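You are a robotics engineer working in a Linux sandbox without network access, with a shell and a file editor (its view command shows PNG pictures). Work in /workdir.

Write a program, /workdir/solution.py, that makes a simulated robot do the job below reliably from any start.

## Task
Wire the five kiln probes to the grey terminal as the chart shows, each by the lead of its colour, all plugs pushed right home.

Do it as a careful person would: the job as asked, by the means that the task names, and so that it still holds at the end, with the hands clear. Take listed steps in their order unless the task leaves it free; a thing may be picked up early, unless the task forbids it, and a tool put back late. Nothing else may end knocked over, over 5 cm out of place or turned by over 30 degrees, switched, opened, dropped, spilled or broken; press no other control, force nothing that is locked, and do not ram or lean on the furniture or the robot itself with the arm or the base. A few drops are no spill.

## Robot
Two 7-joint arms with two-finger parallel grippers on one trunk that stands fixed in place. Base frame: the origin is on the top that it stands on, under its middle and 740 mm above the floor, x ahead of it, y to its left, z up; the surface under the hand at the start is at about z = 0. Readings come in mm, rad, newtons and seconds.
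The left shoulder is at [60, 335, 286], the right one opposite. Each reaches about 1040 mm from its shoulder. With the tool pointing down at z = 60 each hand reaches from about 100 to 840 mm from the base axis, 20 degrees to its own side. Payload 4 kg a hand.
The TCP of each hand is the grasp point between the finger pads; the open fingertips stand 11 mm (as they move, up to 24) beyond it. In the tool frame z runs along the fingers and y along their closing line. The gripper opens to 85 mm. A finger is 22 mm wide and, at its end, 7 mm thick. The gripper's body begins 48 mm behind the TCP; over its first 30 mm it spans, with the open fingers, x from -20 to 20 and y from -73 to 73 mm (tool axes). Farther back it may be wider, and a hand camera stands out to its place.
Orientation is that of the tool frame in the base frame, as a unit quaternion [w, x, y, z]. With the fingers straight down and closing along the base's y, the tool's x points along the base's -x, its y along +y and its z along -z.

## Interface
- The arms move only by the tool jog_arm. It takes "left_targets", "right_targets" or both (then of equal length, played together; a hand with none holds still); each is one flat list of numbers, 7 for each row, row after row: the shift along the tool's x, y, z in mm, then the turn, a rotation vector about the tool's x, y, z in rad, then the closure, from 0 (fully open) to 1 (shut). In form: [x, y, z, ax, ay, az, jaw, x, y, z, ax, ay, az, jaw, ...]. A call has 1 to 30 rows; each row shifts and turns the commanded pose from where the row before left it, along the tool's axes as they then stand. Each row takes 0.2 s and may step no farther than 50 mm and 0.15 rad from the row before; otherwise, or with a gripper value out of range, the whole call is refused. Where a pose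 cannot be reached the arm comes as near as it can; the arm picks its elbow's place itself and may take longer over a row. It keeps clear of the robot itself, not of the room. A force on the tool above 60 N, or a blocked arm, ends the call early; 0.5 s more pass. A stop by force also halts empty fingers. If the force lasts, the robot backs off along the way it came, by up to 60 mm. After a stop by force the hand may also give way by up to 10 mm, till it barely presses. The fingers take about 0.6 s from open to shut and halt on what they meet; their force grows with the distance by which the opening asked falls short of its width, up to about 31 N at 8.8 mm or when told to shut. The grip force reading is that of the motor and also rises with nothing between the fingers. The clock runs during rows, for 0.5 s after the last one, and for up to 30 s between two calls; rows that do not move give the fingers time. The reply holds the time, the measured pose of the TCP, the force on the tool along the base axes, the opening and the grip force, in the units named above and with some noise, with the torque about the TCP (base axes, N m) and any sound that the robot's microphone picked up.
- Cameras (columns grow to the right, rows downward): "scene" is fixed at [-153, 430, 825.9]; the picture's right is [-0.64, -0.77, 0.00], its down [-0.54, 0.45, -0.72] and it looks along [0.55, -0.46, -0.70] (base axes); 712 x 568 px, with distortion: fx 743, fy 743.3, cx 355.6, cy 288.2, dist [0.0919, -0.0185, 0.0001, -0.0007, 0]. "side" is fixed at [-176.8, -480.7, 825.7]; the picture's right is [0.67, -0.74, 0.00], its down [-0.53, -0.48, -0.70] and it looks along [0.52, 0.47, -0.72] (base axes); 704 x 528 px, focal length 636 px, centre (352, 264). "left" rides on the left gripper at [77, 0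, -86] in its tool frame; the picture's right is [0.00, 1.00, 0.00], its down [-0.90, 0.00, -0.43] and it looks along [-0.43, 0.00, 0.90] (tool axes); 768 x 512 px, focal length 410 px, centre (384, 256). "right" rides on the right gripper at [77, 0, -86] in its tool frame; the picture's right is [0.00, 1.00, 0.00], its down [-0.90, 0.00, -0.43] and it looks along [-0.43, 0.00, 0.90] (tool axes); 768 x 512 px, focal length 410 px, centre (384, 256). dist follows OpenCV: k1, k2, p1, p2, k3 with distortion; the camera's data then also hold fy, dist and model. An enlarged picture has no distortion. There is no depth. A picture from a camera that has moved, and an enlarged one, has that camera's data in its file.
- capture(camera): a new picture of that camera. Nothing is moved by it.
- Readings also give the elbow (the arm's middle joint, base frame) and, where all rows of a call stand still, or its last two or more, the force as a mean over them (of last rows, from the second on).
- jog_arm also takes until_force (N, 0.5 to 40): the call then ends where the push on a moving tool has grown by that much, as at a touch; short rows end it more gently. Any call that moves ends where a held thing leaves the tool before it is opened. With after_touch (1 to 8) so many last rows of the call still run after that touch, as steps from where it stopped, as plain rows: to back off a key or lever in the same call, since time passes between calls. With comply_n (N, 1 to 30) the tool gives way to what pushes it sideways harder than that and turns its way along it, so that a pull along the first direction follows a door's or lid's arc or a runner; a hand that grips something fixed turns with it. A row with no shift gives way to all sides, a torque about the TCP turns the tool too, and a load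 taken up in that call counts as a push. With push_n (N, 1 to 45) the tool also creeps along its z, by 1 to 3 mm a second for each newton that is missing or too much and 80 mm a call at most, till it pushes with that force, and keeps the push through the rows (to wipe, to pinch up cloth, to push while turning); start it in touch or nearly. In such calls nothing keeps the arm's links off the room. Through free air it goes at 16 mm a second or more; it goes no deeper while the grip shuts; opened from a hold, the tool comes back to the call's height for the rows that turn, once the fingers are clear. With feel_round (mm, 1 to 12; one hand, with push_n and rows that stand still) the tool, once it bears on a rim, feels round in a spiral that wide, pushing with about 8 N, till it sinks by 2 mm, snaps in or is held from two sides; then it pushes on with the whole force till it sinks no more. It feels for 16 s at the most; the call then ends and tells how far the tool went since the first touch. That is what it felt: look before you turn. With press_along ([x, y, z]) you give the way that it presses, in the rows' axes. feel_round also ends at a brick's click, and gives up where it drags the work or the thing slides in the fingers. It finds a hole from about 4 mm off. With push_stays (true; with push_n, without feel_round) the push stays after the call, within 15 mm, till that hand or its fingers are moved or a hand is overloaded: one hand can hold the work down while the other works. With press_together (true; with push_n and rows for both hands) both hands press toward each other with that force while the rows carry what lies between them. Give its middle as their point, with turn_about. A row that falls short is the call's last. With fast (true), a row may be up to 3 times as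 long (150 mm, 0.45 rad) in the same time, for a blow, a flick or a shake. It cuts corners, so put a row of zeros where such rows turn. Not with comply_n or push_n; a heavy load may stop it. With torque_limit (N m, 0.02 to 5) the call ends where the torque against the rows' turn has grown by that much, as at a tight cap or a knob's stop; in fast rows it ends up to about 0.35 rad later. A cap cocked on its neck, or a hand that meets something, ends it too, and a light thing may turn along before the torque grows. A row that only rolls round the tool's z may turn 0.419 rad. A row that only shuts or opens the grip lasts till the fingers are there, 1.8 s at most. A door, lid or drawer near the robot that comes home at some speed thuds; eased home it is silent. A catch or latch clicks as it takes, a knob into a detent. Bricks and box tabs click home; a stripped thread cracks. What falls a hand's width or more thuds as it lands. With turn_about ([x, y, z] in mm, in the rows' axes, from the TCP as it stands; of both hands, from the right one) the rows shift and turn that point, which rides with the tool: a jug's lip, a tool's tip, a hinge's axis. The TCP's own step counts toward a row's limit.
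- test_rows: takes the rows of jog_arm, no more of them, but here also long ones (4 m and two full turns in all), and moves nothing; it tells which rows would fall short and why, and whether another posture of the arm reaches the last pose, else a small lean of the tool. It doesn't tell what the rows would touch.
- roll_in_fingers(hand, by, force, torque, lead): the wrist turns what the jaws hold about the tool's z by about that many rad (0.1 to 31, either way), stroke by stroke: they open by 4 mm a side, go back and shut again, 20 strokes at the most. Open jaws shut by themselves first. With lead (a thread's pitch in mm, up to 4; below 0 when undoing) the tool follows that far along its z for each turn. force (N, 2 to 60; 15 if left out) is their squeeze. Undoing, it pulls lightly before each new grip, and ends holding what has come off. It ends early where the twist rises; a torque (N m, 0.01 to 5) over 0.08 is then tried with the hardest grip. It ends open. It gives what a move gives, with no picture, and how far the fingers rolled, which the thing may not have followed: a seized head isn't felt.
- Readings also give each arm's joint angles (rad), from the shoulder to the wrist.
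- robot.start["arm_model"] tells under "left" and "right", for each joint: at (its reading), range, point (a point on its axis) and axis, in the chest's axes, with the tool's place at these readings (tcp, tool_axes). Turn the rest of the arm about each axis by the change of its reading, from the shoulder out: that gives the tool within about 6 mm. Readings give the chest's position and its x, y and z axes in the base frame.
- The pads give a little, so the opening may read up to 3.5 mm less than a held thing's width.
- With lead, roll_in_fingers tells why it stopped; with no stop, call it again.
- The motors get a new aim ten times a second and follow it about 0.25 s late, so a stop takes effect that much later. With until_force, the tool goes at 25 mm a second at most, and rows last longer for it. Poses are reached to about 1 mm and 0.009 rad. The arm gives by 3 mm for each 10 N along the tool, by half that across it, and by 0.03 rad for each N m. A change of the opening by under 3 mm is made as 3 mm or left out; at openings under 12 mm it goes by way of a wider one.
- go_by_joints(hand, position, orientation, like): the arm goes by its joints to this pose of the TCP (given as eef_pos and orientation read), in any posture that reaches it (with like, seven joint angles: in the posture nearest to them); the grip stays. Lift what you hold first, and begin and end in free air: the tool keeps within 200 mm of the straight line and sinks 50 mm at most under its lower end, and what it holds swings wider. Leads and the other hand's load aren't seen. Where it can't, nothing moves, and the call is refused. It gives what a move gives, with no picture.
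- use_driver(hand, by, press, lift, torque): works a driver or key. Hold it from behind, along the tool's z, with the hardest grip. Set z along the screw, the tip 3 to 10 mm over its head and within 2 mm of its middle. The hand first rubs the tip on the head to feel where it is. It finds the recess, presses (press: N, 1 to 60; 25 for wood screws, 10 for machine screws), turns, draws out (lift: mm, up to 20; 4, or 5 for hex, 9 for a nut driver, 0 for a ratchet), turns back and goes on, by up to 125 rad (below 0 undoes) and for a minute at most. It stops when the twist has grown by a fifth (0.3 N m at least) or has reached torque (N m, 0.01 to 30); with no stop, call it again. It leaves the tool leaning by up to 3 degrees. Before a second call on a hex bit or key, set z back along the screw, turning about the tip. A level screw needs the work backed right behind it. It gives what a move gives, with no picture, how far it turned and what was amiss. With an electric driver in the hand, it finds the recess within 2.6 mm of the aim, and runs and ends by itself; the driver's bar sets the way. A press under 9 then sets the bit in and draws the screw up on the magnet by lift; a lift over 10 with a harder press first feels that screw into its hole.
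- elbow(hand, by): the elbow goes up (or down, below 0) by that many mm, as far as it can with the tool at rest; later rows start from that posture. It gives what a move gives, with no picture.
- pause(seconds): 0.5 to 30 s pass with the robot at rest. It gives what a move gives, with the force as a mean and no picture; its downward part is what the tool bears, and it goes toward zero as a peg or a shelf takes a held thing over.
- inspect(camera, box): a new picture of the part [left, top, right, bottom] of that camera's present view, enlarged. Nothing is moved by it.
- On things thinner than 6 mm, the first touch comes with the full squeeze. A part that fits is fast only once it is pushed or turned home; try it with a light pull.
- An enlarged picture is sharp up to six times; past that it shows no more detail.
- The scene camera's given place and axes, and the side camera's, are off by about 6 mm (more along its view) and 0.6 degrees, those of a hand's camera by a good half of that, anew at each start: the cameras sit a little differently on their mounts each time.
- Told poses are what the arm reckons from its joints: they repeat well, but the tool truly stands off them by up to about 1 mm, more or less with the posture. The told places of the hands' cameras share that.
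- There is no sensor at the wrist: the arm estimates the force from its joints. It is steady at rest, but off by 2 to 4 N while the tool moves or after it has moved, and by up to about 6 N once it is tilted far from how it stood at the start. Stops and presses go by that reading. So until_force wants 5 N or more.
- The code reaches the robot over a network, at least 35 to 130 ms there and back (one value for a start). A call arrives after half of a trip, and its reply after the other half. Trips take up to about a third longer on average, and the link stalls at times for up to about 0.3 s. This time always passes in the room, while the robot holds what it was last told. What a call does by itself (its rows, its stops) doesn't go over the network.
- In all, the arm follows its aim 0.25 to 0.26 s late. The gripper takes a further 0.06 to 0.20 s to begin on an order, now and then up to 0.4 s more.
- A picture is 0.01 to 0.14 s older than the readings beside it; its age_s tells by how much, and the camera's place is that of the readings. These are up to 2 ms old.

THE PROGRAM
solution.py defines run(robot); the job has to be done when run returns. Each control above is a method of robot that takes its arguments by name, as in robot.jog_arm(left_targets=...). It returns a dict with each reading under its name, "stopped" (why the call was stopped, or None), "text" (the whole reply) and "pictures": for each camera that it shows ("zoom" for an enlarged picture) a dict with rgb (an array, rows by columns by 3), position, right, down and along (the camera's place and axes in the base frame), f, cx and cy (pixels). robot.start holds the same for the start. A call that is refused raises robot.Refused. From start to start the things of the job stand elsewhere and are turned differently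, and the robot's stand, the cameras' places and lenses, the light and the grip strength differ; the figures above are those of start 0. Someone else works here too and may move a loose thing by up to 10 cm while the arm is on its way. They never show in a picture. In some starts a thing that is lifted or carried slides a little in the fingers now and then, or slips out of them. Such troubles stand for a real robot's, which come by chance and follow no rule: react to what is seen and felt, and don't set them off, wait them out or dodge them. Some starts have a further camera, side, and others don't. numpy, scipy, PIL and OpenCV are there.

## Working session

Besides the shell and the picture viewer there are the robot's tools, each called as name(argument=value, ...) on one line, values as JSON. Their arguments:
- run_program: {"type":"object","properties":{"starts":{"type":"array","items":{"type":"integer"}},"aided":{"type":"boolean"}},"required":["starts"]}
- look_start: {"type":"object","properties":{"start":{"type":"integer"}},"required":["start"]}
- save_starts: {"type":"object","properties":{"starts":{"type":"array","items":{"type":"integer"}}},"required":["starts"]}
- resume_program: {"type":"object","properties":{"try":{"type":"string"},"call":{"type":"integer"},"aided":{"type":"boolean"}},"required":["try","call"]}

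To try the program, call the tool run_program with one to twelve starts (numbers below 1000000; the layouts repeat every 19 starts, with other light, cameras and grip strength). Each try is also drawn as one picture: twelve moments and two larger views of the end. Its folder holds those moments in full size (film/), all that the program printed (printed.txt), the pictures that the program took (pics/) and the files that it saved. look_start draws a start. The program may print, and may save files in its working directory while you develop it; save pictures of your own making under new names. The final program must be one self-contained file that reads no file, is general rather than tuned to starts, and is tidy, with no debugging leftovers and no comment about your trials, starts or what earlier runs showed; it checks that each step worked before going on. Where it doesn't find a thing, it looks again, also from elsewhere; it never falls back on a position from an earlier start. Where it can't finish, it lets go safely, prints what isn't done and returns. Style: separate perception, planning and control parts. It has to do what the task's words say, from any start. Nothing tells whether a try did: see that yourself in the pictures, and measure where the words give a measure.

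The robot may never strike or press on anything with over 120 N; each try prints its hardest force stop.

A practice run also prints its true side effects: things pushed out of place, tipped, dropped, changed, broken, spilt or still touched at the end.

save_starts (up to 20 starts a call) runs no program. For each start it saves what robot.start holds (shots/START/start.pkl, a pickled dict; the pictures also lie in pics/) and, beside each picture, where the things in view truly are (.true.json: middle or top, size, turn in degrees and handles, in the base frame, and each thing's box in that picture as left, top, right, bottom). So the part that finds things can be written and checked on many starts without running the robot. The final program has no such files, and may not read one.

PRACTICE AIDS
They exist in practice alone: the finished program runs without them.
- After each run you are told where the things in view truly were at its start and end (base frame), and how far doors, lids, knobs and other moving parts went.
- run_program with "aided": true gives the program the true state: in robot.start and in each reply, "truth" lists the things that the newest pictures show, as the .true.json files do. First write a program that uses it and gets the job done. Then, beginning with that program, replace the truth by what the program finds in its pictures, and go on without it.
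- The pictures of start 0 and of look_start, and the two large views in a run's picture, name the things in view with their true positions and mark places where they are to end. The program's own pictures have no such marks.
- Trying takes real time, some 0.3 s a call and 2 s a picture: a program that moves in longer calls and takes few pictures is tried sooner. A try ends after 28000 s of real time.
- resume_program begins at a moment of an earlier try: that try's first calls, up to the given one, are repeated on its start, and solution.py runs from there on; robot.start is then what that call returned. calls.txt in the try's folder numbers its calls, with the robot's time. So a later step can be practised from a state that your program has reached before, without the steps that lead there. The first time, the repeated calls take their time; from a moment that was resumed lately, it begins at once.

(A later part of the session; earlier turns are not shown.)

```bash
    return in_reach(SIDES[step.hand], pose) and not hits_row(row, pose, step.grip.widths[1])


def stands_before(plug, socket):
    """Whether a cable hanging from that socket would be in the way of taking this plug."""
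    return socket.xy[0] - plug.middle[0] < NEAR_FACE and abs(socket.xy[1] - plug.middle[1]) < 80


def socket_cost(step, socket, plugs, row):
    """A cost for taking the plug to that socket: curls in its cable, dragging, and plugs hemmed in."""
    side, plug = SIDES[step.hand], step.plug
    if not in_reach(side, socket_pose(socket.xy, USUAL_HOLD, -PIN_LENGTH)):
        return np.inf
    partner = next(other for other in row.of(plug.colour) if other is not socket)
    outer = np.sign(socket.xy[1] - partner.xy[1])
    cost = 0.8 * (side != outer) + 2.0 * max(abs(step.pose()[3]) / np.pi - 0.75, 0.0) - 1.0 * partner.filled
    for other in plugs:
        if other is not plug:
            cost += 1.5 * stands_before(other, socket)
            if other.colour == plug.colour:
                cost += 4.0 * (np.sign(plug.xy[1] - other.xy[1]) != outer)
                cost += 0.003 * max(distance(other.middle, socket.xy) - CABLE_LENGTH, 0.0)
    return cost


def possible_steps(plugs, row, setbacks):
    """All that could be done next, the best first. Plugs near the cases go first, while there is room."""
    steps = []
    for plug in plugs:
        room = row.face - plug.middle[0]
        urgency = 0.003 * room - 1.5 * (room < NEAR_FACE)
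        for hand, grip in product(SIDES, GRIPS):
            for turn, pitch, aside in product(np.radians(grip.turns), np.radians(grip.pitches), grip.asides):
                step = Step(hand, plug, grip, turn, pitch, aside)
                cost = grip_risk(step, plugs, row) + urgency + 1.5 * setbacks[step.key]
                if np.isinf(cost):
                    continue
                if grip is BY_BARREL and turn == 0:
                    steps += [replace(step, socket=socket, cost=cost + socket_cost(step, socket, plugs, row))
                              for socket in row.of(plug.colour) if not socket.filled]
                cost += 1.6 + grip.cost + 0.5 * abs(pitch) + 0.02 * abs(aside) + 0.15 * abs(step.pose()[3])
                cost += 2.0 * (grip.cost > 0.5 and not can_slide(step, row)) + 0.7 * setbacks[plug.colour]
                steps.append(replace(step, cost=cost))
    return sorted((step for step in steps if step.cost < np.inf), key=lambda step: step.cost)


def free_place(step, start, tables, plugs, row):
    """The step's plug, now with its shoulder at start, as it should be laid down to be easily taken."""
    plug = step.plug
    poses = grid(*[np.arange(-225, 226, 15.0)] * 2, np.radians((-50, -25, 0, 25, 50))) + (*start, plug.yaw)
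    poses = poses[(np.abs(poses[:, 1] - np.mean(row.ends)) < 520) & (poses[:, 0] > 130) & (poses[:, 0] < row.face - 80)]
    zone = place(rectangle(-55, 35, -24, 24, 3.0), poses[:, :2], poses[:, 2])
    cost = 10 * np.max([table.read(table.clutter, zone) for table in tables], axis=0).mean(axis=1)
    cost += 0.03 * np.maximum(zone[..., 0].max(axis=1) - 24 - (row.face - NEAR_FACE - 10), 0)
    cost += 0.004 * distance(poses[:, :2], start) + 0.5 * np.abs(poses[:, 2] - plug.yaw)
    cost += 2.0 * (distance(poses[:, :2], plug.xy) < 40)
    for other in plugs:
        if distance(other.middle, plug.middle) > 14:
            cost += 0.05 * np.maximum(70 - distance(poses[:, :2], other.xy), 0)
    for socket in row.of(plug.colour):
        if socket.filled:
            cost += 0.05 * np.maximum(distance(poses[:, :2], socket.xy - (40, 0)) - (CABLE_LENGTH - 25), 0)
    for pose in poses[np.argsort(cost)]:
        laid = replace(plug, xy=pose[:2], yaw=pose[2])
        put = replace(step, plug=laid, pitch=0.0).pose()
        takers = [hand for hand, side in SIDES.items() if side * wrap(laid.yaw) > -0.3
                  and in_reach(side, Step(hand, laid, BY_BARREL, 0.0, 0.0, 0.0).pose(), margin=25)]
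        if takers and in_reach(SIDES[step.hand], put, margin=5) and abs(put[3] - step.pose()[3]) < np.pi:
            return laid
    return plug


E
cat > src/h_hand.py <<'E'
# ---------------------------------------------------------------------------
# Control: hands
# ---------------------------------------------------------------------------

class Setback(Exception):
    """A step didn't work."""


class Hand:
    """An arm with its gripper and camera. A pose is (x, y, z, yaw, pitch) of the TCP."""

    def __init__(self, robot, name):
        self.robot, self.name, self.side = robot, name, SIDES[name]
        self.gap = FULL_OPENING
        self.read(robot.start)
        self.mount = Mount(robot.start["pictures"][name], self.tcp, self.axes)

    def read(self, reply):
        self.tcp = np.array(reply[f"{self.name}_eef_pos"], float)
        self.axes = axes_of(reply[f"{self.name}_orientation"])
        self.force = np.array(reply[f"{self.name}_force"], float)
        self.opening = reply[f"{self.name}_opening"]
        self.stopped = reply["stopped"]
        self.snapped = "heard: snap" in reply["text"]

    @property
    def pose(self):
        yaw = wrist_yaw(self.side, bearing(self.axes[:, 1]) - np.pi / 2)
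        return np.array([*self.tcp, yaw, np.arctan2(self.axes[:2, 2] @ heading(yaw), -self.axes[2, 2])])

    def is_at(self, pose):
        miss = self.pose - pose
        return np.linalg.norm(miss[:3]) < 8 and np.linalg.norm(miss[3:]) < 0.06

    def holds(self, grip):
        return self.gap == 0 and grip.widths[0] < self.opening < grip.widths[1]

    def row(self, shift=(0.0, 0.0, 0.0), turn=(0.0, 0.0, 0.0)):
        return [*map(float, shift), *map(float, turn), 1.0 - self.gap / FULL_OPENING]

    def rows_through(self, poses, stride=45.0, swing=0.135):
        """Rows that take the tool from where it is through the poses."""
        rows, last, axes = [], self.pose, self.axes
        for goal in np.array(poses, float):
            change = goal - last
            count = int(max(np.linalg.norm(change[:3]) / stride, np.linalg.norm(change[3:]) / swing)) + 1
            for pose in np.linspace(last, goal, count + 1)[1:]:
                turned = tool_axes(*pose[3:])
                rows.append(self.row(change[:3] @ axes / count, Rotation.from_matrix(axes.T @ turned).as_rotvec()))
                axes = turned
            last = goal
        return rows

    def can_follow(self, poses):
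        """Whether the arm can go through the poses, by the robot's own test."""
        rows = self.rows_through(poses, stride=1000.0, swing=1.5)[:MOST_ROWS]
        return "every row is in reach" in self.robot.test_rows(**{f"{self.name}_targets": sum(rows, [])})["text"]

    def move(self, *poses, stride=45.0):
        play({self: self.rows_through(poses, stride)})
        if self.stopped or not self.is_at(poses[-1]):
            raise Setback("the arm didn't get there")

    def shift(self, vector):
        """Shifts the tool's aim, which in a push lies beyond the tool itself."""
        count = int(np.linalg.norm(vector) / 20) + 1
        play({self: [self.row(np.dot(vector, self.axes) / count)] * count})

    def press(self, vector, force):
        """Goes gently along the vector and tells whether it met that force on the way."""
        count = min(int(np.linalg.norm(vector) / 4) + 1, MOST_ROWS)
        play({self: [self.row(np.dot(vector, self.axes) / count)] * count}, until_force=force)
        return bool(self.stopped)

    def grip(self, gap):
        self.gap = gap
        play({self: [self.row()]})

    def go_home(self):
        """Takes the arm's working posture, whatever it was before."""
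        x, y, z = HOME
        self.read(self.robot.go_by_joints(hand=self.name, position=[x, self.side * y, z],
                                          orientation=[0, 0, 1, 0], like=list(HOME_JOINTS)))

    def view(self, picture):
        return View(picture, self.mount, self.opening)

    def look(self):
        return self.view(self.robot.capture(camera=self.name)["pictures"][self.name])

    def zoom(self, box):
        return self.view(self.robot.inspect(camera=self.name, box=box)["pictures"]["zoom"])

    def zoom_on(self, points):
        return self.zoom(self.mount.box_round((np.asarray(points) - self.tcp) @ self.axes))


def play(rows, **options):
    """Plays the rows of one hand, or of both together."""
    robot = next(iter(rows)).robot
    length = max(map(len, rows.values()))
    rows = {hand: own + [hand.row()] * (length - len(own)) for hand, own in rows.items()}
    for first in range(0, length, MOST_ROWS):
        targets = {f"{hand.name}_targets": sum(own[first:first + MOST_ROWS], []) for hand, own in rows.items()}
        reply = robot.jog_arm(**targets, **options)
        for hand in rows:
            hand.read(reply)
        if reply["stopped"]:
            break


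def travel(goals):
    """Takes empty hands up and over to their goals, together if that works, else one by one."""
    def rows(hand):
        top = lifted(hand.pose)
        rising = [top] if hand.tcp[2] < TRAVEL_HEIGHT - 5 else []
        return hand.rows_through(rising + route(hand.side, top, np.array(goals[hand], float)))

    play({hand: rows(hand) for hand in goals})
    for hand, goal in goals.items():
        if not hand.is_at(goal):
            play({hand: rows(hand)})


E
cat > src/i_job.py <<'E'
# ---------------------------------------------------------------------------
# Control: handling a plug
# ---------------------------------------------------------------------------

TOUCH, RIM_FORCE, SEAT_FORCE = 6, 8, 25
ARM_GIVE = 0.45
RIM_SEARCH = ((0, 0), (0, 2.5), (0, -2.5), (2.5, 0), (-2.5, 0), (0, 5), (0, -5))


def pick_up(hand, step, row):
    """Takes the plug, draws it out from under what may lie on it and lifts it."""
    pose = step.pose()
    down = tool_axes(*pose[3:])[:, 2]
    above = pose - (*(18 * down), 0, 0)
    hand.gap = step.grip.gap
    hand.move(lifted(above, hand.tcp[2] - 10), above, stride=30)
    if hand.press(pose[:3] - hand.tcp, TOUCH):
        hand.shift(-1.5 * down)
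    hand.grip(0)
    if not hand.holds(step.grip):
        hand.grip(step.grip.gap)
        raise Setback("the fingers missed the plug")
    out = step.pose(step.grip.slide) if can_slide(step, row) else pose
    hand.move(lifted(out, out[2] + 12), lifted(out), stride=25)


def carry(hand, grip, goal):
    hand.move(*route(hand.side, hand.pose, lifted(goal)), goal, stride=32)
    if not hand.holds(grip):
        raise Setback("the plug slipped out")


def lay_down(hand, step):
    """Lays the held plug where the step has it."""
    pose = step.pose()
    carry(hand, step.grip, lifted(pose, pose[2] + 20))
    set_down(hand, pose[2] + (3 if step.grip is BY_ENDS else 0.5), step.grip.gap)


def set_down(hand, height, gap):
    if hand.press((height - hand.tcp[2]) * UP, TOUCH):
        hand.shift(1.5 * UP)
    hand.grip(gap)


def line_up(hand, socket):
    """Looks at the held plug and the socket before it. Gives the socket's mouth and the hold."""
    mouth = at_height(socket.xy, SOCKET_HEIGHT)
    corners = grid((-STANDOFF - 82, 10), (-22, 22), (-6, 6)) + mouth
    view = hand.zoom_on(corners)
    hold = find_hold(view, USUAL_HOLD)
    if hold.support < 0.3 or not (13 < hold.ahead < 25 and hold.below < TIP_SHUT - 0.5 and abs(hold.rise) < 0.14):
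        raise Setback("the plug sits badly in the fingers")
    spots = socket_spots(view, socket.xy - 9, socket.xy + 9)
    return max(spots, key=lambda spot: spot[1])[0] if spots else socket.xy, hold


def enter(hand, mouth, hold):
    """Puts the pin's tip into the socket, feeling round it if it meets the rim."""
    for aside, higher in RIM_SEARCH:
        start = socket_pose(mouth, hold, 6) + (0, aside, higher, 0, 0)
        hand.move(start, stride=10)
        if not hand.press(16 * FORWARD, RIM_FORCE) or hand.tcp[0] - start[0] > 12:
            return
        hand.shift(-6 * FORWARD)
    raise Setback("the pin found no way in")


def push_home(hand, home_x):
    """Pushes the held plug in. It is home if it snaps, or stops with the TCP where it then should be."""
    stopped = hand.press((home_x + 22 - hand.tcp[0]) * FORWARD, SEAT_FORCE)
    snapped = hand.snapped
    if not snapped:
        stopped = hand.press(10 * FORWARD, 9)
        snapped = hand.snapped
    hand.shift(ARM_GIVE * min(hand.force[0] + 3, 0) * FORWARD)
    return snapped, stopped and abs(hand.tcp[0] - home_x) < 3


def seat(hand, home_x):
    """Pushes the held plug right home, if need be with a new grip farther back, and lets go."""
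    snapped, _ = push_home(hand, home_x)
    if not snapped:
        hand.grip(BY_BARREL.gap)
        hand.shift(-4 * FORWARD)
        hand.grip(0)
        snapped, flush = push_home(hand, home_x - 4)
        if not snapped and not flush:
            raise Setback("the plug didn't go home")
    hand.grip(BY_BARREL.gap + 4)


def plug_in(hand, socket):
    carry(hand, BY_BARREL, socket_pose(socket.xy, USUAL_HOLD, STANDOFF))
    mouth, hold = line_up(hand, socket)
    enter(hand, mouth, hold)
    seat(hand, socket_pose(mouth, hold, -PIN_LENGTH)[0])
    socket.filled = True


def let_go(hand, row):
    """Sets down whatever the hand still holds, clear of the cases."""
    if hand.gap > 0:
        return
    if hand.opening > 0.5 and hand.tcp[2] > 45:
        spot = hand.pose
        spot[0], spot[4] = min(spot[0], row.face - NEAR_FACE - 50), 0.0
        if hand.tcp[2] < TRAVEL_HEIGHT - 20:
            hand.shift((spot[0] - hand.tcp[0]) * FORWARD)
        play({hand: hand.rows_through([spot, (*spot[:2], 60, *spot[3:])], stride=30)})
        set_down(hand, BARREL_RADIUS + (BY_ENDS.depth + 3 if hand.opening > 20 else BY_BARREL.depth), hand.opening + 12)
    else:
        hand.grip(max(hand.opening + 12, BY_BARREL.gap))


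# ---------------------------------------------------------------------------
# Control: the job
# ---------------------------------------------------------------------------

MOST_STEPS = 45


class Job:
    def __init__(self, robot):
        self.robot = robot
        self.hands = {name: Hand(robot, name) for name in SIDES}
        self.row = None
        self.setbacks = Counter()

    def stand(self, x, y, spread, z, pitch):
        """Holds the open hands side by side over the table."""
        travel({hand: (x, y + hand.side * spread, z, 0.0, np.radians(pitch)) for hand in self.hands.values()})
        if any(hand.gap < FULL_OPENING for hand in self.hands.values()):
            for hand in self.hands.values():
                hand.gap = FULL_OPENING
            play({hand: [hand.row()] for hand in self.hands.values()})
        return self.hands.values()

    def send(self, hand, pose):
        """Takes one hand to a pose and the other out of its way."""
        other = next(other for other in self.hands.values() if other is not hand)
        travel({other: (310.0, other.side * 390.0, 420.0, 0.0, 0.0), hand: pose})
        return hand.is_at(pose)

    def prepare(self):
        """Takes the working posture and finds out where the hand cameras truly sit."""
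        for hand in self.hands.values():
            first = hand.view(self.robot.start["pictures"][hand.name])
            with suppress(self.robot.Refused):
                hand.go_home()
            hand.mount.error = mount_error([first, hand.look()])

    def locate_terminal(self):
        for x, spread, z, pitch in ((290, 120, 290, 22), (350, 220, 300, 28), (280, 250, 330, 12)):
            for hand in self.stand(x, 0, spread, z, pitch):
                terminal = find_terminal(hand.look())
                if terminal is not None:
                    return terminal
        raise Setback("the terminal wasn't found")

    def read_sockets(self, terminal, spread):
        sockets = []
        for hand in self.stand(max(terminal[0] - 150, 280), terminal[1], spread, 275, 25):
            for stretch in ((-40, spread - 40), (spread - 90, spread + 210)):
                low, high = sorted(terminal[1] + hand.side * np.array(stretch))
                view = hand.zoom_on(grid([terminal[0]], (low, high), (20, 100)))
                sockets += find_sockets(view, terminal, low, high)
        return sockets

    def read_wiring(self, terminal, aside, pitch):
        hand = self.hands["left" if terminal[1] + aside > 0 else "right"]
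        self.send(hand, (terminal[0] - 70, terminal[1] + aside, 400, 0.0, np.radians(pitch)))
        view = hand.look()
        bars = find_bars(view, terminal[0])
        return read_chart(hand.zoom(box_round_bars(view, bars)), terminal[0]) if bars else None

    def study(self):
        """Finds all sockets and, from the chart, the colour of the lead for each."""
        terminal = self.locate_terminal()
        sockets = []
        for spread, aside, pitch in ((210, 0, 37), (280, -120, 43), (160, 120, 32), (240, -60, 48)):
            fresh = self.read_sockets(terminal, spread)
            sockets = [socket for k, socket in enumerate(fresh + sockets)
                       if all(distance(socket.xy, other.xy) > 20 for other in (fresh + sockets)[:k])]
            chart = self.read_wiring(terminal, aside, pitch)
            named = chart and match_labels(chart, sockets)
            if named:
                self.row = Row(named)
                return
        raise Setback("the chart and the sockets' labels couldn't be matched")

    def survey(self, forward=0, spread=200):
        """Maps the table. Gives the maps, and of each colour as many plugs as sockets are empty."""
        hands = self.stand(max(self.row.face - 175, 285) + forward, 0, spread, 440, -10)
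        tables = [TableMap(hand.look(), (30, -650), (self.row.face, 650), 1.0, self.row.hides) for hand in hands]
        plugs = []
        for colour in COLOURS:
            wanted = sum(not socket.filled for socket in self.row.of(colour))
            if wanted:
                plugs += distinct([plug for table in tables for plug in table.plugs(colour)])[:wanted]
        return tables, plugs

    def choose(self):
        """The best next step that the arm can make, looking from other places if there is none."""
        for forward, spread in ((0, 200), (90, 330), (-40, 120), (160, 200)):
            tables, plugs = self.survey(forward, spread)
            for step in possible_steps(plugs, self.row, self.setbacks)[:12]:
                hand, pose = self.hands[step.hand], step.pose()
                path = [*route(hand.side, hand.pose, lifted(pose)), pose, lifted(pose)]
                if step.socket:
                    home = socket_pose(step.socket.xy, USUAL_HOLD, -PIN_LENGTH)
                    path += [*route(hand.side, lifted(pose), lifted(home)), home]
                if hand.can_follow(path):
                    return step, tables, plugs
        return None

    def look_closely(self, hand, step):
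        """The step, set right by a picture from just over its plug."""
        if not self.send(hand, lifted(step.pose())):
            raise Setback("the arm didn't get there")
        middle = step.plug.middle
        table = TableMap(hand.look(), middle - 100, middle + 100, 0.5, self.row.hides)
        plugs = [plug for colour in COLOURS for plug in table.plugs(colour)]
        same = [plug for plug in plugs if plug.colour == step.plug.colour and distance(plug.middle, middle) < 30]
        if not same:
            raise Setback("the plug isn't there")
        seen = replace(step, plug=same[0])
        if abs(seen.pose()[3] - step.pose()[3]) > 0.8:
            raise Setback("the plug lies another way")
        if grip_risk(seen, plugs, self.row) > 2.5 + 2 * self.setbacks[step.key]:
            raise Setback("something is in the fingers' way")
        return seen

    def make(self, step, tables, plugs):
        hand = self.hands[step.hand]
        try:
            step = self.look_closely(hand, step)
            pick_up(hand, step, self.row)
            if step.socket:
                plug_in(hand, step.socket)
            else:
                self.setbacks[step.plug.colour] += 1
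                place = free_place(step, step.plug.at(step.grip.slide), tables, plugs, self.row)
                lay_down(hand, replace(step, plug=place, pitch=0.0))
        except Setback as setback:
            print(f"{step.plug.colour} plug: {setback}")
            self.setbacks[step.key] += 1
            let_go(hand, self.row)
        else:
            if step.socket:
                self.setbacks = Counter({key: count for key, count in self.setbacks.items() if step.plug.colour not in key})

    def check(self):
        """Looks down on the plugs in their sockets. Notes those that are out and presses in those that stand proud."""
        middle = np.mean(self.row.ends)
        proud = []
        for hand in self.stand(self.row.face + 10, middle, 190, 320, 0):
            sockets = [socket for socket in self.row.filled() if hand.side * (socket.xy[1] - middle) >= 0]
            ends = barrel_ends(hand.look(), sockets, self.row.face) if sockets else []
            usual = np.median([end for end in ends if end is not None] or [0])
            log("CHECK", hand.name, [(s.colour, e) for s, e in zip(sockets, ends)])
            for socket, end in zip(sockets, ends):
                socket.filled = end is not None
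                if socket.filled and end - usual > 3.5:
                    proud.append((hand, socket, end - usual))
        for hand, socket, gap in proud:
            self.press_in(hand, socket, gap)
        return not proud and not self.empty_sockets()

    def press_in(self, hand, socket, gap):
        pose = socket_pose(socket.xy, USUAL_HOLD, gap - PIN_LENGTH)
        try:
            self.send(hand, lifted(pose))
            hand.gap = BY_BARREL.gap + 4
            hand.move(lifted(pose), lifted(pose, pose[2] + 18), stride=20)
            hand.press(pose[:3] - hand.tcp, TOUCH)
            hand.grip(0)
            if hand.holds(BY_BARREL):
                push_home(hand, pose[0] + gap)
        except Setback as setback:
            print(f"{socket.colour} plug: {setback}")
        hand.grip(BY_BARREL.gap + 4)

    def empty_sockets(self):
        return [socket for socket in self.row.sockets if not socket.filled]

    def wire(self):
        checks = 0
        for _ in range(MOST_STEPS):
            choice = self.choose() if self.empty_sockets() else None
            if choice:
                self.make(*choice)
                continue
            checks += 1
            if self.check():
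                return
            if checks > 3:
                break
        left = [f"the {socket.colour} lead at the {'terminal' if socket.on_terminal else 'probe'}"
                for socket in self.empty_sockets()]
        raise Setback(", ".join(left) or "a plug still stands proud")


def run(robot):
    job = Job(robot)
    try:
        job.prepare()
        job.study()
        job.wire()
        print("All five probes are wired.")
    except (Setback, robot.Refused) as trouble:
        print(f"Not done: {trouble}")
        if job.row:
            for hand in job.hands.values():
                let_go(hand, job.row)
        job.stand(HOME[0], 0, HOME[1], HOME[2], 0)
E
python3 - <<'E'
p='/workdir/src/a_head.py'; s=open(p).read()
s=s.replace("from dataclasses import dataclass, replace\n","from collections import Counter\nfrom contextlib import suppress\nfrom dataclasses import dataclass, replace\nfrom functools import lru_cache\nfrom itertools import product\n")
open(p,'w').write(s)
p='/workdir/devhooks.py'; s=open(p).read()
s=s.replace("_run = run\n",'''def _true_rel(hand, colour=None):
    T = [t for t in (_state["truth"] or []) if t["name"].endswith("plug") and (colour is None or t["name"].startswith(colour))]
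    if not T: return ""
    t = min(T, key=lambda t: distance(hand.tcp, t["centre"]))
    return f"TRUE {t['name']} {t['centre']} rel {(hand.axes.T @ (t['centre'] - hand.tcp)).round(1)} tilt {t['tilt']}"
_make = Job.make
def _m(self, step, tables, plugs):
    log("STEP", step.hand, step.plug.colour, step.grip.name, "at", step.plug.xy.round(), "yaw %.0f turn %.0f pitch %.0f aside %.0f" % (*np.degrees([step.plug.yaw, step.turn, step.pitch]), step.aside), "->", step.socket and step.socket.xy.round(), "cost %.2f" % step.cost, "| seen", " ".join(f"{p.colour}({p.xy[0]:.0f},{p.xy[1]:.0f},{np.degrees(p.yaw):.0f};{p.score:.1f})" for p in plugs))
    _make(self, step, tables, plugs)
Job.make = _m
_lc = Job.look_closely
def _l(self, hand, step):
    s = _lc(self, hand, step); log("CLOSE", s.plug.xy, "yaw %.0f score %.2f" % (np.degrees(s.plug.yaw), s.plug.score), _true_rel(hand, s.plug.colour)); return s
Job.look_closely = _l
_fh = find_hold
def find_hold(view, expected):
    h = _fh(view, expected); log("HOLD %.1f %.1f %.1f sup %.2f" % (h.ahead, h.below, np.degrees(h.rise), h.support)); return h
_lu = line_up
def line_up(hand, socket):
    m, h = _lu(hand, socket); log("MOUTH", m, "was", socket.xy, _true_rel(hand, socket.colour)); return m, h
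_fp = free_place
def free_place(*a):
    p = _fp(*a); log("PLACE", p.xy, "yaw %.0f" % np.degrees(p.yaw)); return p
_ri = Row.__init__
def _r(self, sockets):
    _ri(self, sockets); log("ROW", self.face, [(s.colour, *s.xy.round(1).tolist()) for s in sockets])
Row.__init__ = _r
def print(*a): log("PRINT", *a); _b.print(*a)
_run = run
''')
s=s.replace('''o = {k: v for k, v in kw.items() if not k.endswith("_targets")}''','''o = {k: v for k, v in kw.items() if not k.endswith("_targets") and name == "jog_arm"}''')
open(p,'w').write(s)
E
./build.sh dev && cat > t5.py <<'E'
from dev import *
def log(*a): print(*a)
for r in RUNS7:
    f,ty=FACE7[r]
    S=[Socket(np.array([f,ty+y],float),1,None,abs(y)<130,c) for c,y in (('red',347),('yellow',273),('green',198),('blue',-321),('black',-217),('red',50),('yellow',0),('green',100),('blue',-50),('black',-100))]
    row=Row(S); t=time.time()
    tables=[TableMap(L(r,n),(30,-650),(f,650),1.0,row.hides) for n in (3,4)]
    plugs=[p for c in COLOURS for p in distinct([p for tb in tables for p in tb.plugs(c)])[:2]]
    t1=time.time(); steps=possible_steps(plugs,row,Counter()); t2=time.time()
    print(r,len(plugs),len(steps),round(t1-t,2),round(t2-t1,2))
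    seen=set()
    for s in steps:
        if id(s.plug) in seen: continue
        seen.add(id(s.plug))
        pl='' if s.socket else free_place(s,s.plug.at(s.grip.slide),tables,plugs,row)
        if len(seen)<3 or not s.socket: print('    ',len(seen),s.hand,s.plug.colour,s.grip.name,s.plug.xy.round(),np.degrees([s.turn,s.pitch]),s.aside,s.socket and s.socket.xy,round(s.cost,2),pl and (pl.xy.round(),round(np.degrees(pl.yaw))))
    if len(seen)<10: print('   NO STEP',[(p.colour,p.xy) for p in plugs if id(p) not in seen])
E
python3 t5.py
```

```text
1352 solution.py
007_start21 10 260 0.78 0.2
     1 right black barrel [ 372. -156.] [0. 0.] 0 [ 460. -117.] 0.31 
     2 left red ends [ 421. -280.] [90.  0.] 0 None 0.43 (array([ 331., -265.]), -88)
     3 left black ends [422. 367.] [-90.   0.] 0 None 0.43 (array([317., 547.]), 85)
     4 left red ends [401. 248.] [-90.   0.] 0 None 0.48 (array([326., 158.]), 89)
     5 left yellow ends [410. -54.] [90.  0.] 0 None 0.52 (array([320., -24.]), -94)
     8 right green ends [287. 342.] [-90.   0.] 0 None 2.32 (array([317., 192.]), 90)
     9 right blue ends [253. 321.] [-90.   0.] 0 None 2.44 (array([208., 111.]), 86)
     10 left blue ends [ 220. -211.] [90.  0.] 0 None 2.53 (array([ 265., -121.]), -94)
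007_start22 10 289 0.72 0.22
     1 right black barrel [ 326. -144.] [0. 0.] 0 [ 410. -167.] -1.0 
     2 left black ends [352. 384.] [-90.   0.] 0 None 0.48 (array([262., 549.]), 87)
     3 left red ends [ 293. -316.] [90.  0.] 0 None 0.65 (array([ 263., -106.]), -90)
     4 left red ends [277. 216.] [-90.   0.] 0 None 2.2 (array([217.,  96.]), 92)
     5 left green ends [ 245. -236.] [90.  0.] 0 None 2.3 (array([ 260., -101.]), -89)
     6 right green ends [243. 295.] [-90.   0.] 0 None 2.3 (array([243., 130.]), 90)
     7 left blue ends [ 207. -155.] [90.  0.] 0 None 2.42 (array([177., -95.]), -87)
     8 right blue ends [180. 375.] [-90.   0.] 0 None 2.49 (array([270., 150.]), 92)
     9 left yellow ends [ 149. -218.] [90.  0.] 0 None 2.58 (array([269., -98.]), -90)
     10 right yellow ends [140. 314.] [-90.   0.] 0 None 2.61 (array([245., 134.]), 91)
007_start23 10 227 0.75 0.17
     1 right red barrel [ 338. -329.] [0. 0.] 0 [460. -50.] -1.13 
     2 left black ends [410. 234.] [-90.   0.] 0 None 0.46 (array([305., 129.]), 87)
     3 right green ends [ 415. -402.] [90.  0.] 0 None 0.47 (array([ 310., -492.]), -81)
     4 left green ends [432. 104.] [ 90. -20.] 0 None 0.96 (array([282., 104.]), 55)
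     5 right black ends [ 444. -283.] [-90. -20.] -5 None 1.05 (array([ 294., -178.]), -66)
     7 left red ends [334. 202.] [-90.   0.] 0 None 2.18 (array([289., 187.]), 90)
     8 right blue ends [ 265. -412.] [ 90. -20.] 0 None 2.59 (array([ 310., -487.]), -82)
     9 right yellow ends [181. 213.] [-90.   0.] 0 None 2.65 (array([256., 138.]), 87)
     10 left yellow ends [ 164. -318.] [90.  0.] 0 None 2.69 (array([ 299., -198.]), -92)
007_start25 10 296 0.74 0.24
     1 right black barrel [ 390. -259.] [0. 0.] 0 [ 460. -217.] 0.32 
     2 left blue barrel [322. 391.] [0. 0.] 0 [460. -50.] 0.41 
     3 left red ends [418. 285.] [-90.   0.] 0 None 0.47 (array([283., 165.]), 77)
     4 left green ends [402. 144.] [-90.   0.] 0 None 0.48 (array([282., 144.]), 92)
     8 left blue ends [ 316. -140.] [90.  0.] 0 None 2.23 (array([ 271., -140.]), -90)
     9 right green ends [ 300. -374.] [ 90. -20.] 0 None 2.48 (array([ 315., -464.]), -105)
     10 left yellow ends [209. 400.] [-90. -20.] 0 None 2.73 (array([314., 475.]), 90)
007_start28 10 316 0.73 0.23
     1 right red barrel [ 373. -353.] [0. 0.] 0 [460.  50.] -1.25 
     2 left blue barrel [334. 375.] [0. 0.] 0 [460. -50.] -1.13 
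     5 left blue ends [ 408. -148.] [90.  0.] 0 None 0.48 (array([ 258., -148.]), -85)
     6 left red ends [348. 156.] [-90.   0.] 0 None 0.66 (array([258., 141.]), 83)
     8 right green ends [296. 268.] [-90.   0.] 0 None 2.29 (array([326., 223.]), 90)
     9 right yellow ends [209. 255.] [-90.   0.] 0 None 2.58 (array([254., 135.]), 83)
     10 left yellow barrel [ 137. -271.] [180.   0.] 0 None 2.78 (array([ 246., -141.]), -98)
007_start30 10 308 0.81 0.24
     1 right black barrel [ 392. -382.] [0. 0.] 0 [ 460. -317.] -1.28 
     2 left black barrel [373. 148.] [0. 0.] 0 [ 460. -200.] -1.03 
     4 left green ends [395. 274.] [-90.   0.] 0 None 0.54 (array([320., 244.]), 102)
     6 left red ends [341. 172.] [-90.   0.] 0 None 0.67 (array([311., 202.]), 86)
     7 left green barrel [ 276. -242.] [180.   0.] 0 None 2.34 (array([ 252., -143.]), -103)
     8 left yellow ends [ 200. -288.] [90.  0.] 0 None 2.58 (array([ 260., -153.]), -90)
     9 right yellow ends [187. 243.] [-90.   0.] 0 None 2.62 (array([322., 243.]), 91)
     10 right blue ends [ 201. -384.] [ 90. -20.] 0 None 2.76 (array([ 321., -459.]), -93)
007_start31 10 244 0.61 0.19
     1 right yellow barrel [220. -76.] [0. 0.] 0 [360.  50.] 0.76 
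     2 left black ends [302. 361.] [-90. -20.] 5 None 0.76 (array([242., 571.]), 95)
     3 left black ends [ 340. -163.] [-90. -20.] 0 None 1.02 (array([145., -73.]), -87)
     4 left red ends [ 235. -320.] [90.  0.] 0 None 2.18 (array([ 265., -155.]), -90)
     5 right red ends [231. 214.] [-90.   0.] 0 None 2.19 (array([156.,  49.]), 90)
     6 right green ends [213. 304.] [-90.   0.] 0 None 2.25 (array([153.,  79.]), 87)
     7 left green ends [ 207. -215.] [90.  0.] 0 None 2.28 (array([147., -80.]), -85)
     8 left yellow ends [199. 445.] [-90. -20.] 0 None 2.46 (array([229., 580.]), 89)
     9 right blue ends [130. 280.] [-90.   0.] 0 None 2.49 (array([160.,  85.]), 89)
     10 left blue ends [ 108. -247.] [90.  0.] 0 None 2.56 (array([153., -52.]), -93)
007_start32 10 273 0.65 0.2
     1 left black barrel [325. 258.] [0. 0.] 0 [ 410. -150.] -1.24 
     2 right red barrel [ 314. -394.] [0. 0.] 0 [410.   0.] -1.21 
     3 left red barrel [309. 124.] [0. 0.] 0 None 0.6 (array([167., -50.]), 72)
     4 left green ends [249. 102.] [-90.   0.] 0 None 2.28 (array([219.,  72.]), 90)
     5 left black barrel [ 231. -241.] [180.   0.] 0 None 2.41 (array([ 226., -113.]), -90)
     6 right green ends [ 263. -432.] [ 90. -20.] 0 None 2.43 (array([ 263., -552.]), -87)
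     7 right blue ends [181. 137.] [-90.   0.] 0 None 2.49 (array([166.,   2.]), 93)
     8 right blue ends [ 214. -395.] [ 90. -20.] 0 None 2.57 (array([ 274., -545.]), -87)
     9 right yellow ends [134. 274.] [-90.   0.] 0 None 2.64 (array([164.,  49.]), 87)
     10 left yellow ends [ 112. -259.] [90.  0.] 0 None 2.7 (array([157., -79.]), -94)
007_start33 10 295 0.75 0.21
     1 right red barrel [ 394. -341.] [0. 0.] 0 [460. 100.] -1.29 
     2 left black ends [432. 307.] [-90.   0.] 0 None 0.39 (array([327., 487.]), 90)
     3 left black ends [ 429. -222.] [90.  0.] 0 None 0.4 (array([ 324., -132.]), -89)
     8 left blue ends [ 257. -306.] [90.  0.] 0 None 2.41 (array([ 332., -276.]), -90)
     9 left yellow ends [284. 420.] [-90. -20.] 0 None 2.53 (array([314., 495.]), 83)
     10 right blue barrel [170. 200.] [180.   0.] 0 None 2.6 (array([168.,  89.]), 123)
007_start37 10 254 0.75 0.19
     1 right black barrel [ 383. -308.] [0. 0.] 0 [ 460. -317.] -0.92 
     2 right red barrel [ 380. -511.] [0. 0.] 0 [460. -50.] 0.24 
     3 left red ends [420.  16.] [-90.   0.] 0 None 0.44 (array([330.,  16.]), 85)
     4 left black ends [419. 216.] [-90.   0.] 0 None 0.44 (array([314., 216.]), 85)
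     7 right green ends [ 303. -386.] [ 90. -20.] 0 None 2.45 (array([ 318., -476.]), -88)
     8 left yellow ends [188. 103.] [-90.   0.] 0 None 2.63 (array([143.,  73.]), 87)
     9 right blue ends [ 196. -471.] [ 90. -20.] 0 None 2.78 (array([ 286., -516.]), -95)
     10 right yellow ends [ 153. -430.] [ 90. -40.] 0 None 3.08 (array([ 258., -550.]), -93)
```

```bash
cd /workdir && ls && wc -l src/* && cat build.sh && cat src/a_head.py src/b_view.py
```

```text
__pycache__
build.sh
dev.py
devhooks.py
geo.py
lib0.py
lib1.py
mont.py
pics
runs
shots
solution.py
src
start0
t1.py
t2.py
t3.py
t4.py
t5.py
t_collect.py
view
  108 src/a_head.py
  149 src/b_view.py
  110 src/c_sockets.py
   86 src/d_chart.py
  127 src/e_table.py
   53 src/f_held.py
  202 src/g_plan.py
  124 src/h_hand.py
  316 src/i_job.py
 1275 total
#!/bin/bash
# build.sh final | dev [extra files]
cd /workdir
if [ "$1" = final ]; then cat src/[a-y]_*.py > solution.py; else shift; cat src/[a-y]_*.py "$@" devhooks.py > solution.py; fi
python3 -m py_compile solution.py && wc -l solution.py
"""Wire the kiln probes to the terminal as the wiring chart shows.

The hand cameras find the sockets, read the chart and map the leads. Each plug
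is taken by its barrel from above, lined up with its socket in the hand camera
and pushed until it snaps home. A plug that can't be taken where it lies is
first moved to a free place. Lengths are in mm, angles in rad, forces in N.
"""
from collections import Counter
from contextlib import suppress
from dataclasses import dataclass, replace
from functools import lru_cache
from itertools import product

import cv2
import numpy as np
from scipy import ndimage, optimize
from scipy.spatial.transform import Rotation

# The leads. Distances along a plug count from its shoulder, where the pin begins.
COLOURS = ("red", "yellow", "green", "blue", "black")
BARREL_LENGTH, BARREL_RADIUS = 30.0, 7.5
PIN_LENGTH, PIN_RADIUS = 30.0, 3.0
SLEEVE_LENGTH = 10.0
CABLE_LENGTH = 455.0

# The terminal and the probes.
SOCKET_HEIGHT, SOCKET_PITCH = 50.0, 50.0
CASE_HEIGHT = 86.0

# The robot.
SIDES = {"left": 1.0, "right": -1.0}
PAD_HALF_WIDTH, PAD_THICKNESS = 11.0, 7.0
FULL_OPENING = 85.0
TIP_OPEN, TIP_SHUT, OPEN_PAD_END = 11.0, 24.0, 8.0
SHOULDER, WRIST_LENGTH, WRIST_REACH = (60.0, 335.0, 286.0), 310.0, (260.0, 715.0)
HOME, HOME_JOINTS = (350.0, 200.0, 350.0), (0.3, 0.2, -0.2, 1.6, 0.0, 1.4, 2.6)
WRIST_MIDDLE, WRIST_SWING = np.radians(135), np.radians(155)
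MOST_ROWS = 30
FORWARD, UP = np.array([1.0, 0.0, 0.0]), np.array([0.0, 0.0, 1.0])


# ---------------------------------------------------------------------------
# Geometry
# ---------------------------------------------------------------------------

def heading(yaw):
    return np.array([np.cos(yaw), np.sin(yaw)])


def across(yaw):
    return np.array([-np.sin(yaw), np.cos(yaw)])


def bearing(vector):
    return float(np.arctan2(vector[1], vector[0]))


def wrap(angle):
    return (angle + np.pi) % (2 * np.pi) - np.pi


def distance(a, b):
    return np.linalg.norm(np.subtract(a, b), axis=-1)


def at_height(xy, z):
    xy = np.asarray(xy, float)[..., :2]
    return np.concatenate([xy, np.full(xy.shape[:-1] + (1,), float(z))], axis=-1)


def rectangle(x0, x1, y0, y1, step=1.0):
    """Points that fill a rectangle."""
    xs = np.linspace(x0, x1, int(round((x1 - x0) / step)) + 1)
    ys = np.linspace(y0, y1, int(round((y1 - y0) / step)) + 1)
    return np.stack(np.meshgrid(xs, ys), axis=-1).reshape(-1, 2)


def mesh(low, high, cell):
    """The points of a plane grid, as an array over its first and second coordinate."""
    return np.stack(np.meshgrid(*(np.arange(a, b, cell) for a, b in zip(low, high)), indexing="ij"), axis=-1)


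def place(points, origin, yaw):
    """Plane points turned by yaw and shifted; origin and yaw may be arrays of poses."""
    c, s = np.cos(np.asarray(yaw))[..., None], np.sin(np.asarray(yaw))[..., None]
    x, y = points[:, 0], points[:, 1]
    return np.stack([c * x - s * y, s * x + c * y], axis=-1) + np.asarray(origin)[..., None, :]


def tool_axes(yaw, pitch=0.0):
    """Fingers down with the camera behind them, leaning forward by pitch."""
    return Rotation.from_euler("ZY", [yaw, -pitch]).as_matrix() @ np.diag([-1.0, 1.0, -1.0])


def tip_length(opening):
    """How far the fingertips stand beyond the TCP."""
    return TIP_SHUT - (TIP_SHUT - TIP_OPEN) * (opening / FULL_OPENING) ** 3


def wrist_yaw(side, yaw):
    """The yaw as an angle within the turn that this side's wrist can make."""
    return side * (WRIST_MIDDLE + wrap(side * yaw - WRIST_MIDDLE))


def axes_of(quaternion):
    return Rotation.from_quat(np.roll(quaternion, -1)).as_matrix()


# ---------------------------------------------------------------------------
# Perception: cameras
# ---------------------------------------------------------------------------

def lookup(image, pixels):
    """Bilinear samples of an image at (column, row) places of any array shape."""
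    flat = np.asarray(pixels, np.float32).reshape(-1, 2)
    padded = np.pad(flat, ((0, -len(flat) % 1024), (0, 0))).reshape(-1, 1024, 2)
    values = cv2.remap(image, padded, None, cv2.INTER_LINEAR)
    values = values.reshape((-1,) + image.shape[2:])[:len(flat)]
    return values.reshape(np.shape(pixels)[:-1] + image.shape[2:])


# How each lead's red, green and blue compare with those of the table.
TINTS = {"red": (0.96, 0.24, 0.25), "yellow": (1.10, 1.04, 0.37),
         "green": (0.24, 0.74, 0.38), "blue": (0.19, 0.38, 1.03)}


def chroma(tint):
    level = np.mean(tint, axis=-1, keepdims=True)
    return (tint - level) / (level + 0.15)


def colour_shares(tint):
    """How far each pixel has each lead's colour, from 0 to 1, along a new last axis."""
    own = chroma(tint)
    full = chroma(np.array(list(TINTS.values()), np.float32))
    strength = np.linalg.norm(full, axis=-1)
    along = own @ (full.T / strength)
    alike = along / (np.linalg.norm(own, axis=-1, keepdims=True) + 1e-6)
    shares = np.clip((along / strength - 0.25) / 0.4, 0, 1) * np.clip((alike - 0.8) / 0.1, 0, 1)
    shares *= np.clip((tint.max(axis=-1, keepdims=True) - 0.25) / 0.2, 0, 1)
    level = tint.mean(axis=-1)
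    shares[..., COLOURS.index("yellow")] *= np.clip((level - 0.4) / 0.2, 0, 1)
    black = np.clip((0.55 - level) / 0.25, 0, 1) * np.clip(1 - 2 * shares.max(axis=-1), 0, 1)
    return np.concatenate([shares, black[..., None]], axis=-1).astype(np.float32)


class Mount:
    """Where a hand's camera sits on its tool."""

    def __init__(self, picture, tcp, axes):
        self.axes = np.array([picture["right"], picture["down"], picture["along"]]) @ axes
        self.told = (np.asarray(picture["position"]) - tcp) @ axes
        self.error = np.zeros(3)
        self.focal, self.centre = picture["f"], np.array([picture["cx"], picture["cy"]])
        self.size = np.shape(picture["rgb"])[1::-1]

    def box_round(self, points):
        """The part of the camera's view that holds these points of the tool's frame."""
        local = (points - self.told - self.error) @ self.axes.T
        pixels = local[:, :2] / np.maximum(local[:, 2:], 1.0) * self.focal + self.centre
        low = np.clip(pixels.min(axis=0), 0, np.subtract(self.size, 32))
        high = np.clip(pixels.max(axis=0), low + 32, self.size)
        return [int(round(v)) for v in (*low, *high)]


class View:
    """A hand camera's picture, with the poses of the camera and its tool."""

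    def __init__(self, picture, mount, opening):
        self.opening = opening
        self.rgb = np.asarray(picture["rgb"], np.float32)
        self.focal = picture["f"]
        self.centre = np.array([picture["cx"], picture["cy"]]) - 0.5
        self.axes = np.array([picture["right"], picture["down"], picture["along"]])
        self.tool = self.axes.T @ mount.axes
        self.tcp = np.asarray(picture["position"]) - self.tool @ mount.told
        self.origin = self.from_tool(mount.told + mount.error)

    def from_tool(self, points):
        return np.asarray(points) @ self.tool.T + self.tcp

    def project(self, points):
        local = (np.asarray(points) - self.origin) @ self.axes.T
        return local[..., :2] / np.maximum(local[..., 2:], 1.0) * self.focal + self.centre

    def sample(self, points):
        return lookup(self.rgb, self.project(points))

    def frames(self, points, margin=1.0):
        """Whether the points are in the picture."""
        pixels = self.project(points)
        return ((pixels > margin) & (pixels < np.subtract(self.rgb.shape[1::-1], 1 + margin))).all(axis=-1)

    def shows(self, points):
        """Whether the points are in the picture and clear of the fingers."""
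        fingertips = self.project(self.from_tool([PAD_HALF_WIDTH, 0, tip_length(self.opening)]))
        return self.frames(points) & (self.project(points)[..., 1] < fingertips[1])

    def through(self, points, z):
        """Where the lines of sight through the points reach the height z."""
        rays = np.asarray(points) - self.origin
        return self.origin + rays * (z - self.origin[2]) / rays[..., 2:]


class Edges:
    """Rates how well short line pieces, given in the tool's frame, lie on a picture's edges."""

    def __init__(self, view, blur):
        self.view = view
        smooth = cv2.GaussianBlur(np.sqrt(view.rgb + 4), (0, 0), blur)
        self.slopes = [cv2.Sobel(smooth, cv2.CV_32F, *order) * blur / 8 for order in ((1, 0), (0, 1))]

    def support(self, starts, ends):
        a, b = (self.view.project(self.view.from_tool(p)) for p in (starts, ends))
        along = (b - a) / distance(a, b)[..., None]
        by_column, by_row = (lookup(slope, (a + b) / 2) for slope in self.slopes)
        crossing = np.linalg.norm(by_row * along[..., :1] - by_column * along[..., 1:], axis=-1)
        running = np.linalg.norm(by_column * along[..., :1] + by_row * along[..., 1:], axis=-1)
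        strength = np.maximum(crossing - 0.5 * running, 0)
        return (strength / (strength + 0.6)).mean(axis=-1)


def line_pieces(*lines):
    """Start and end points of the pieces of some polylines."""
    return np.vstack([line[:-1] for line in lines]), np.vstack([line[1:] for line in lines])


def grid(*ranges):
    return np.stack(np.meshgrid(*ranges), axis=-1).reshape(-1, len(ranges))


def climb(score, start, steps):
    """The nearest maximum of a score and its value."""
    simplex = np.vstack([start, start + np.diag(steps)])
    best = optimize.minimize(lambda p: -score(p), start, method="Nelder-Mead",
                             options={"initial_simplex": simplex, "xatol": 0.01, "fatol": 1e-5})
    return best.x, -best.fun


def mount_error(views):
    """How far a camera truly is from its assumed place, by the outline of the open pads."""
    lines = []
    for side in SIDES.values():
        inner, outer = side * FULL_OPENING / 2, side * (FULL_OPENING / 2 + PAD_THICKNESS)
        corners = [(PAD_HALF_WIDTH, outer, -8), (PAD_HALF_WIDTH, outer, 0), (PAD_HALF_WIDTH, inner, 0),
                   (-PAD_HALF_WIDTH, inner, 0), (-PAD_HALF_WIDTH, inner, -30)]
        lines += [np.linspace(a, b, 9) + OPEN_PAD_END * UP for a, b in zip(corners, corners[1:])]
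    starts, ends = line_pieces(*lines)

    def rating(all_edges, errors):
        return sum(edges.support(starts - errors[..., None, :], ends - errors[..., None, :]) for edges in all_edges)

    rough, sharp = ([Edges(view, blur) for view in views] for blur in (2.0, 1.0))
    trials = grid(*[np.arange(-12, 12.1, 0.8)] * 3)
    return climb(lambda error: rating(sharp, error), trials[np.argmax(rating(rough, trials))], [0.4] * 3)[0]
```

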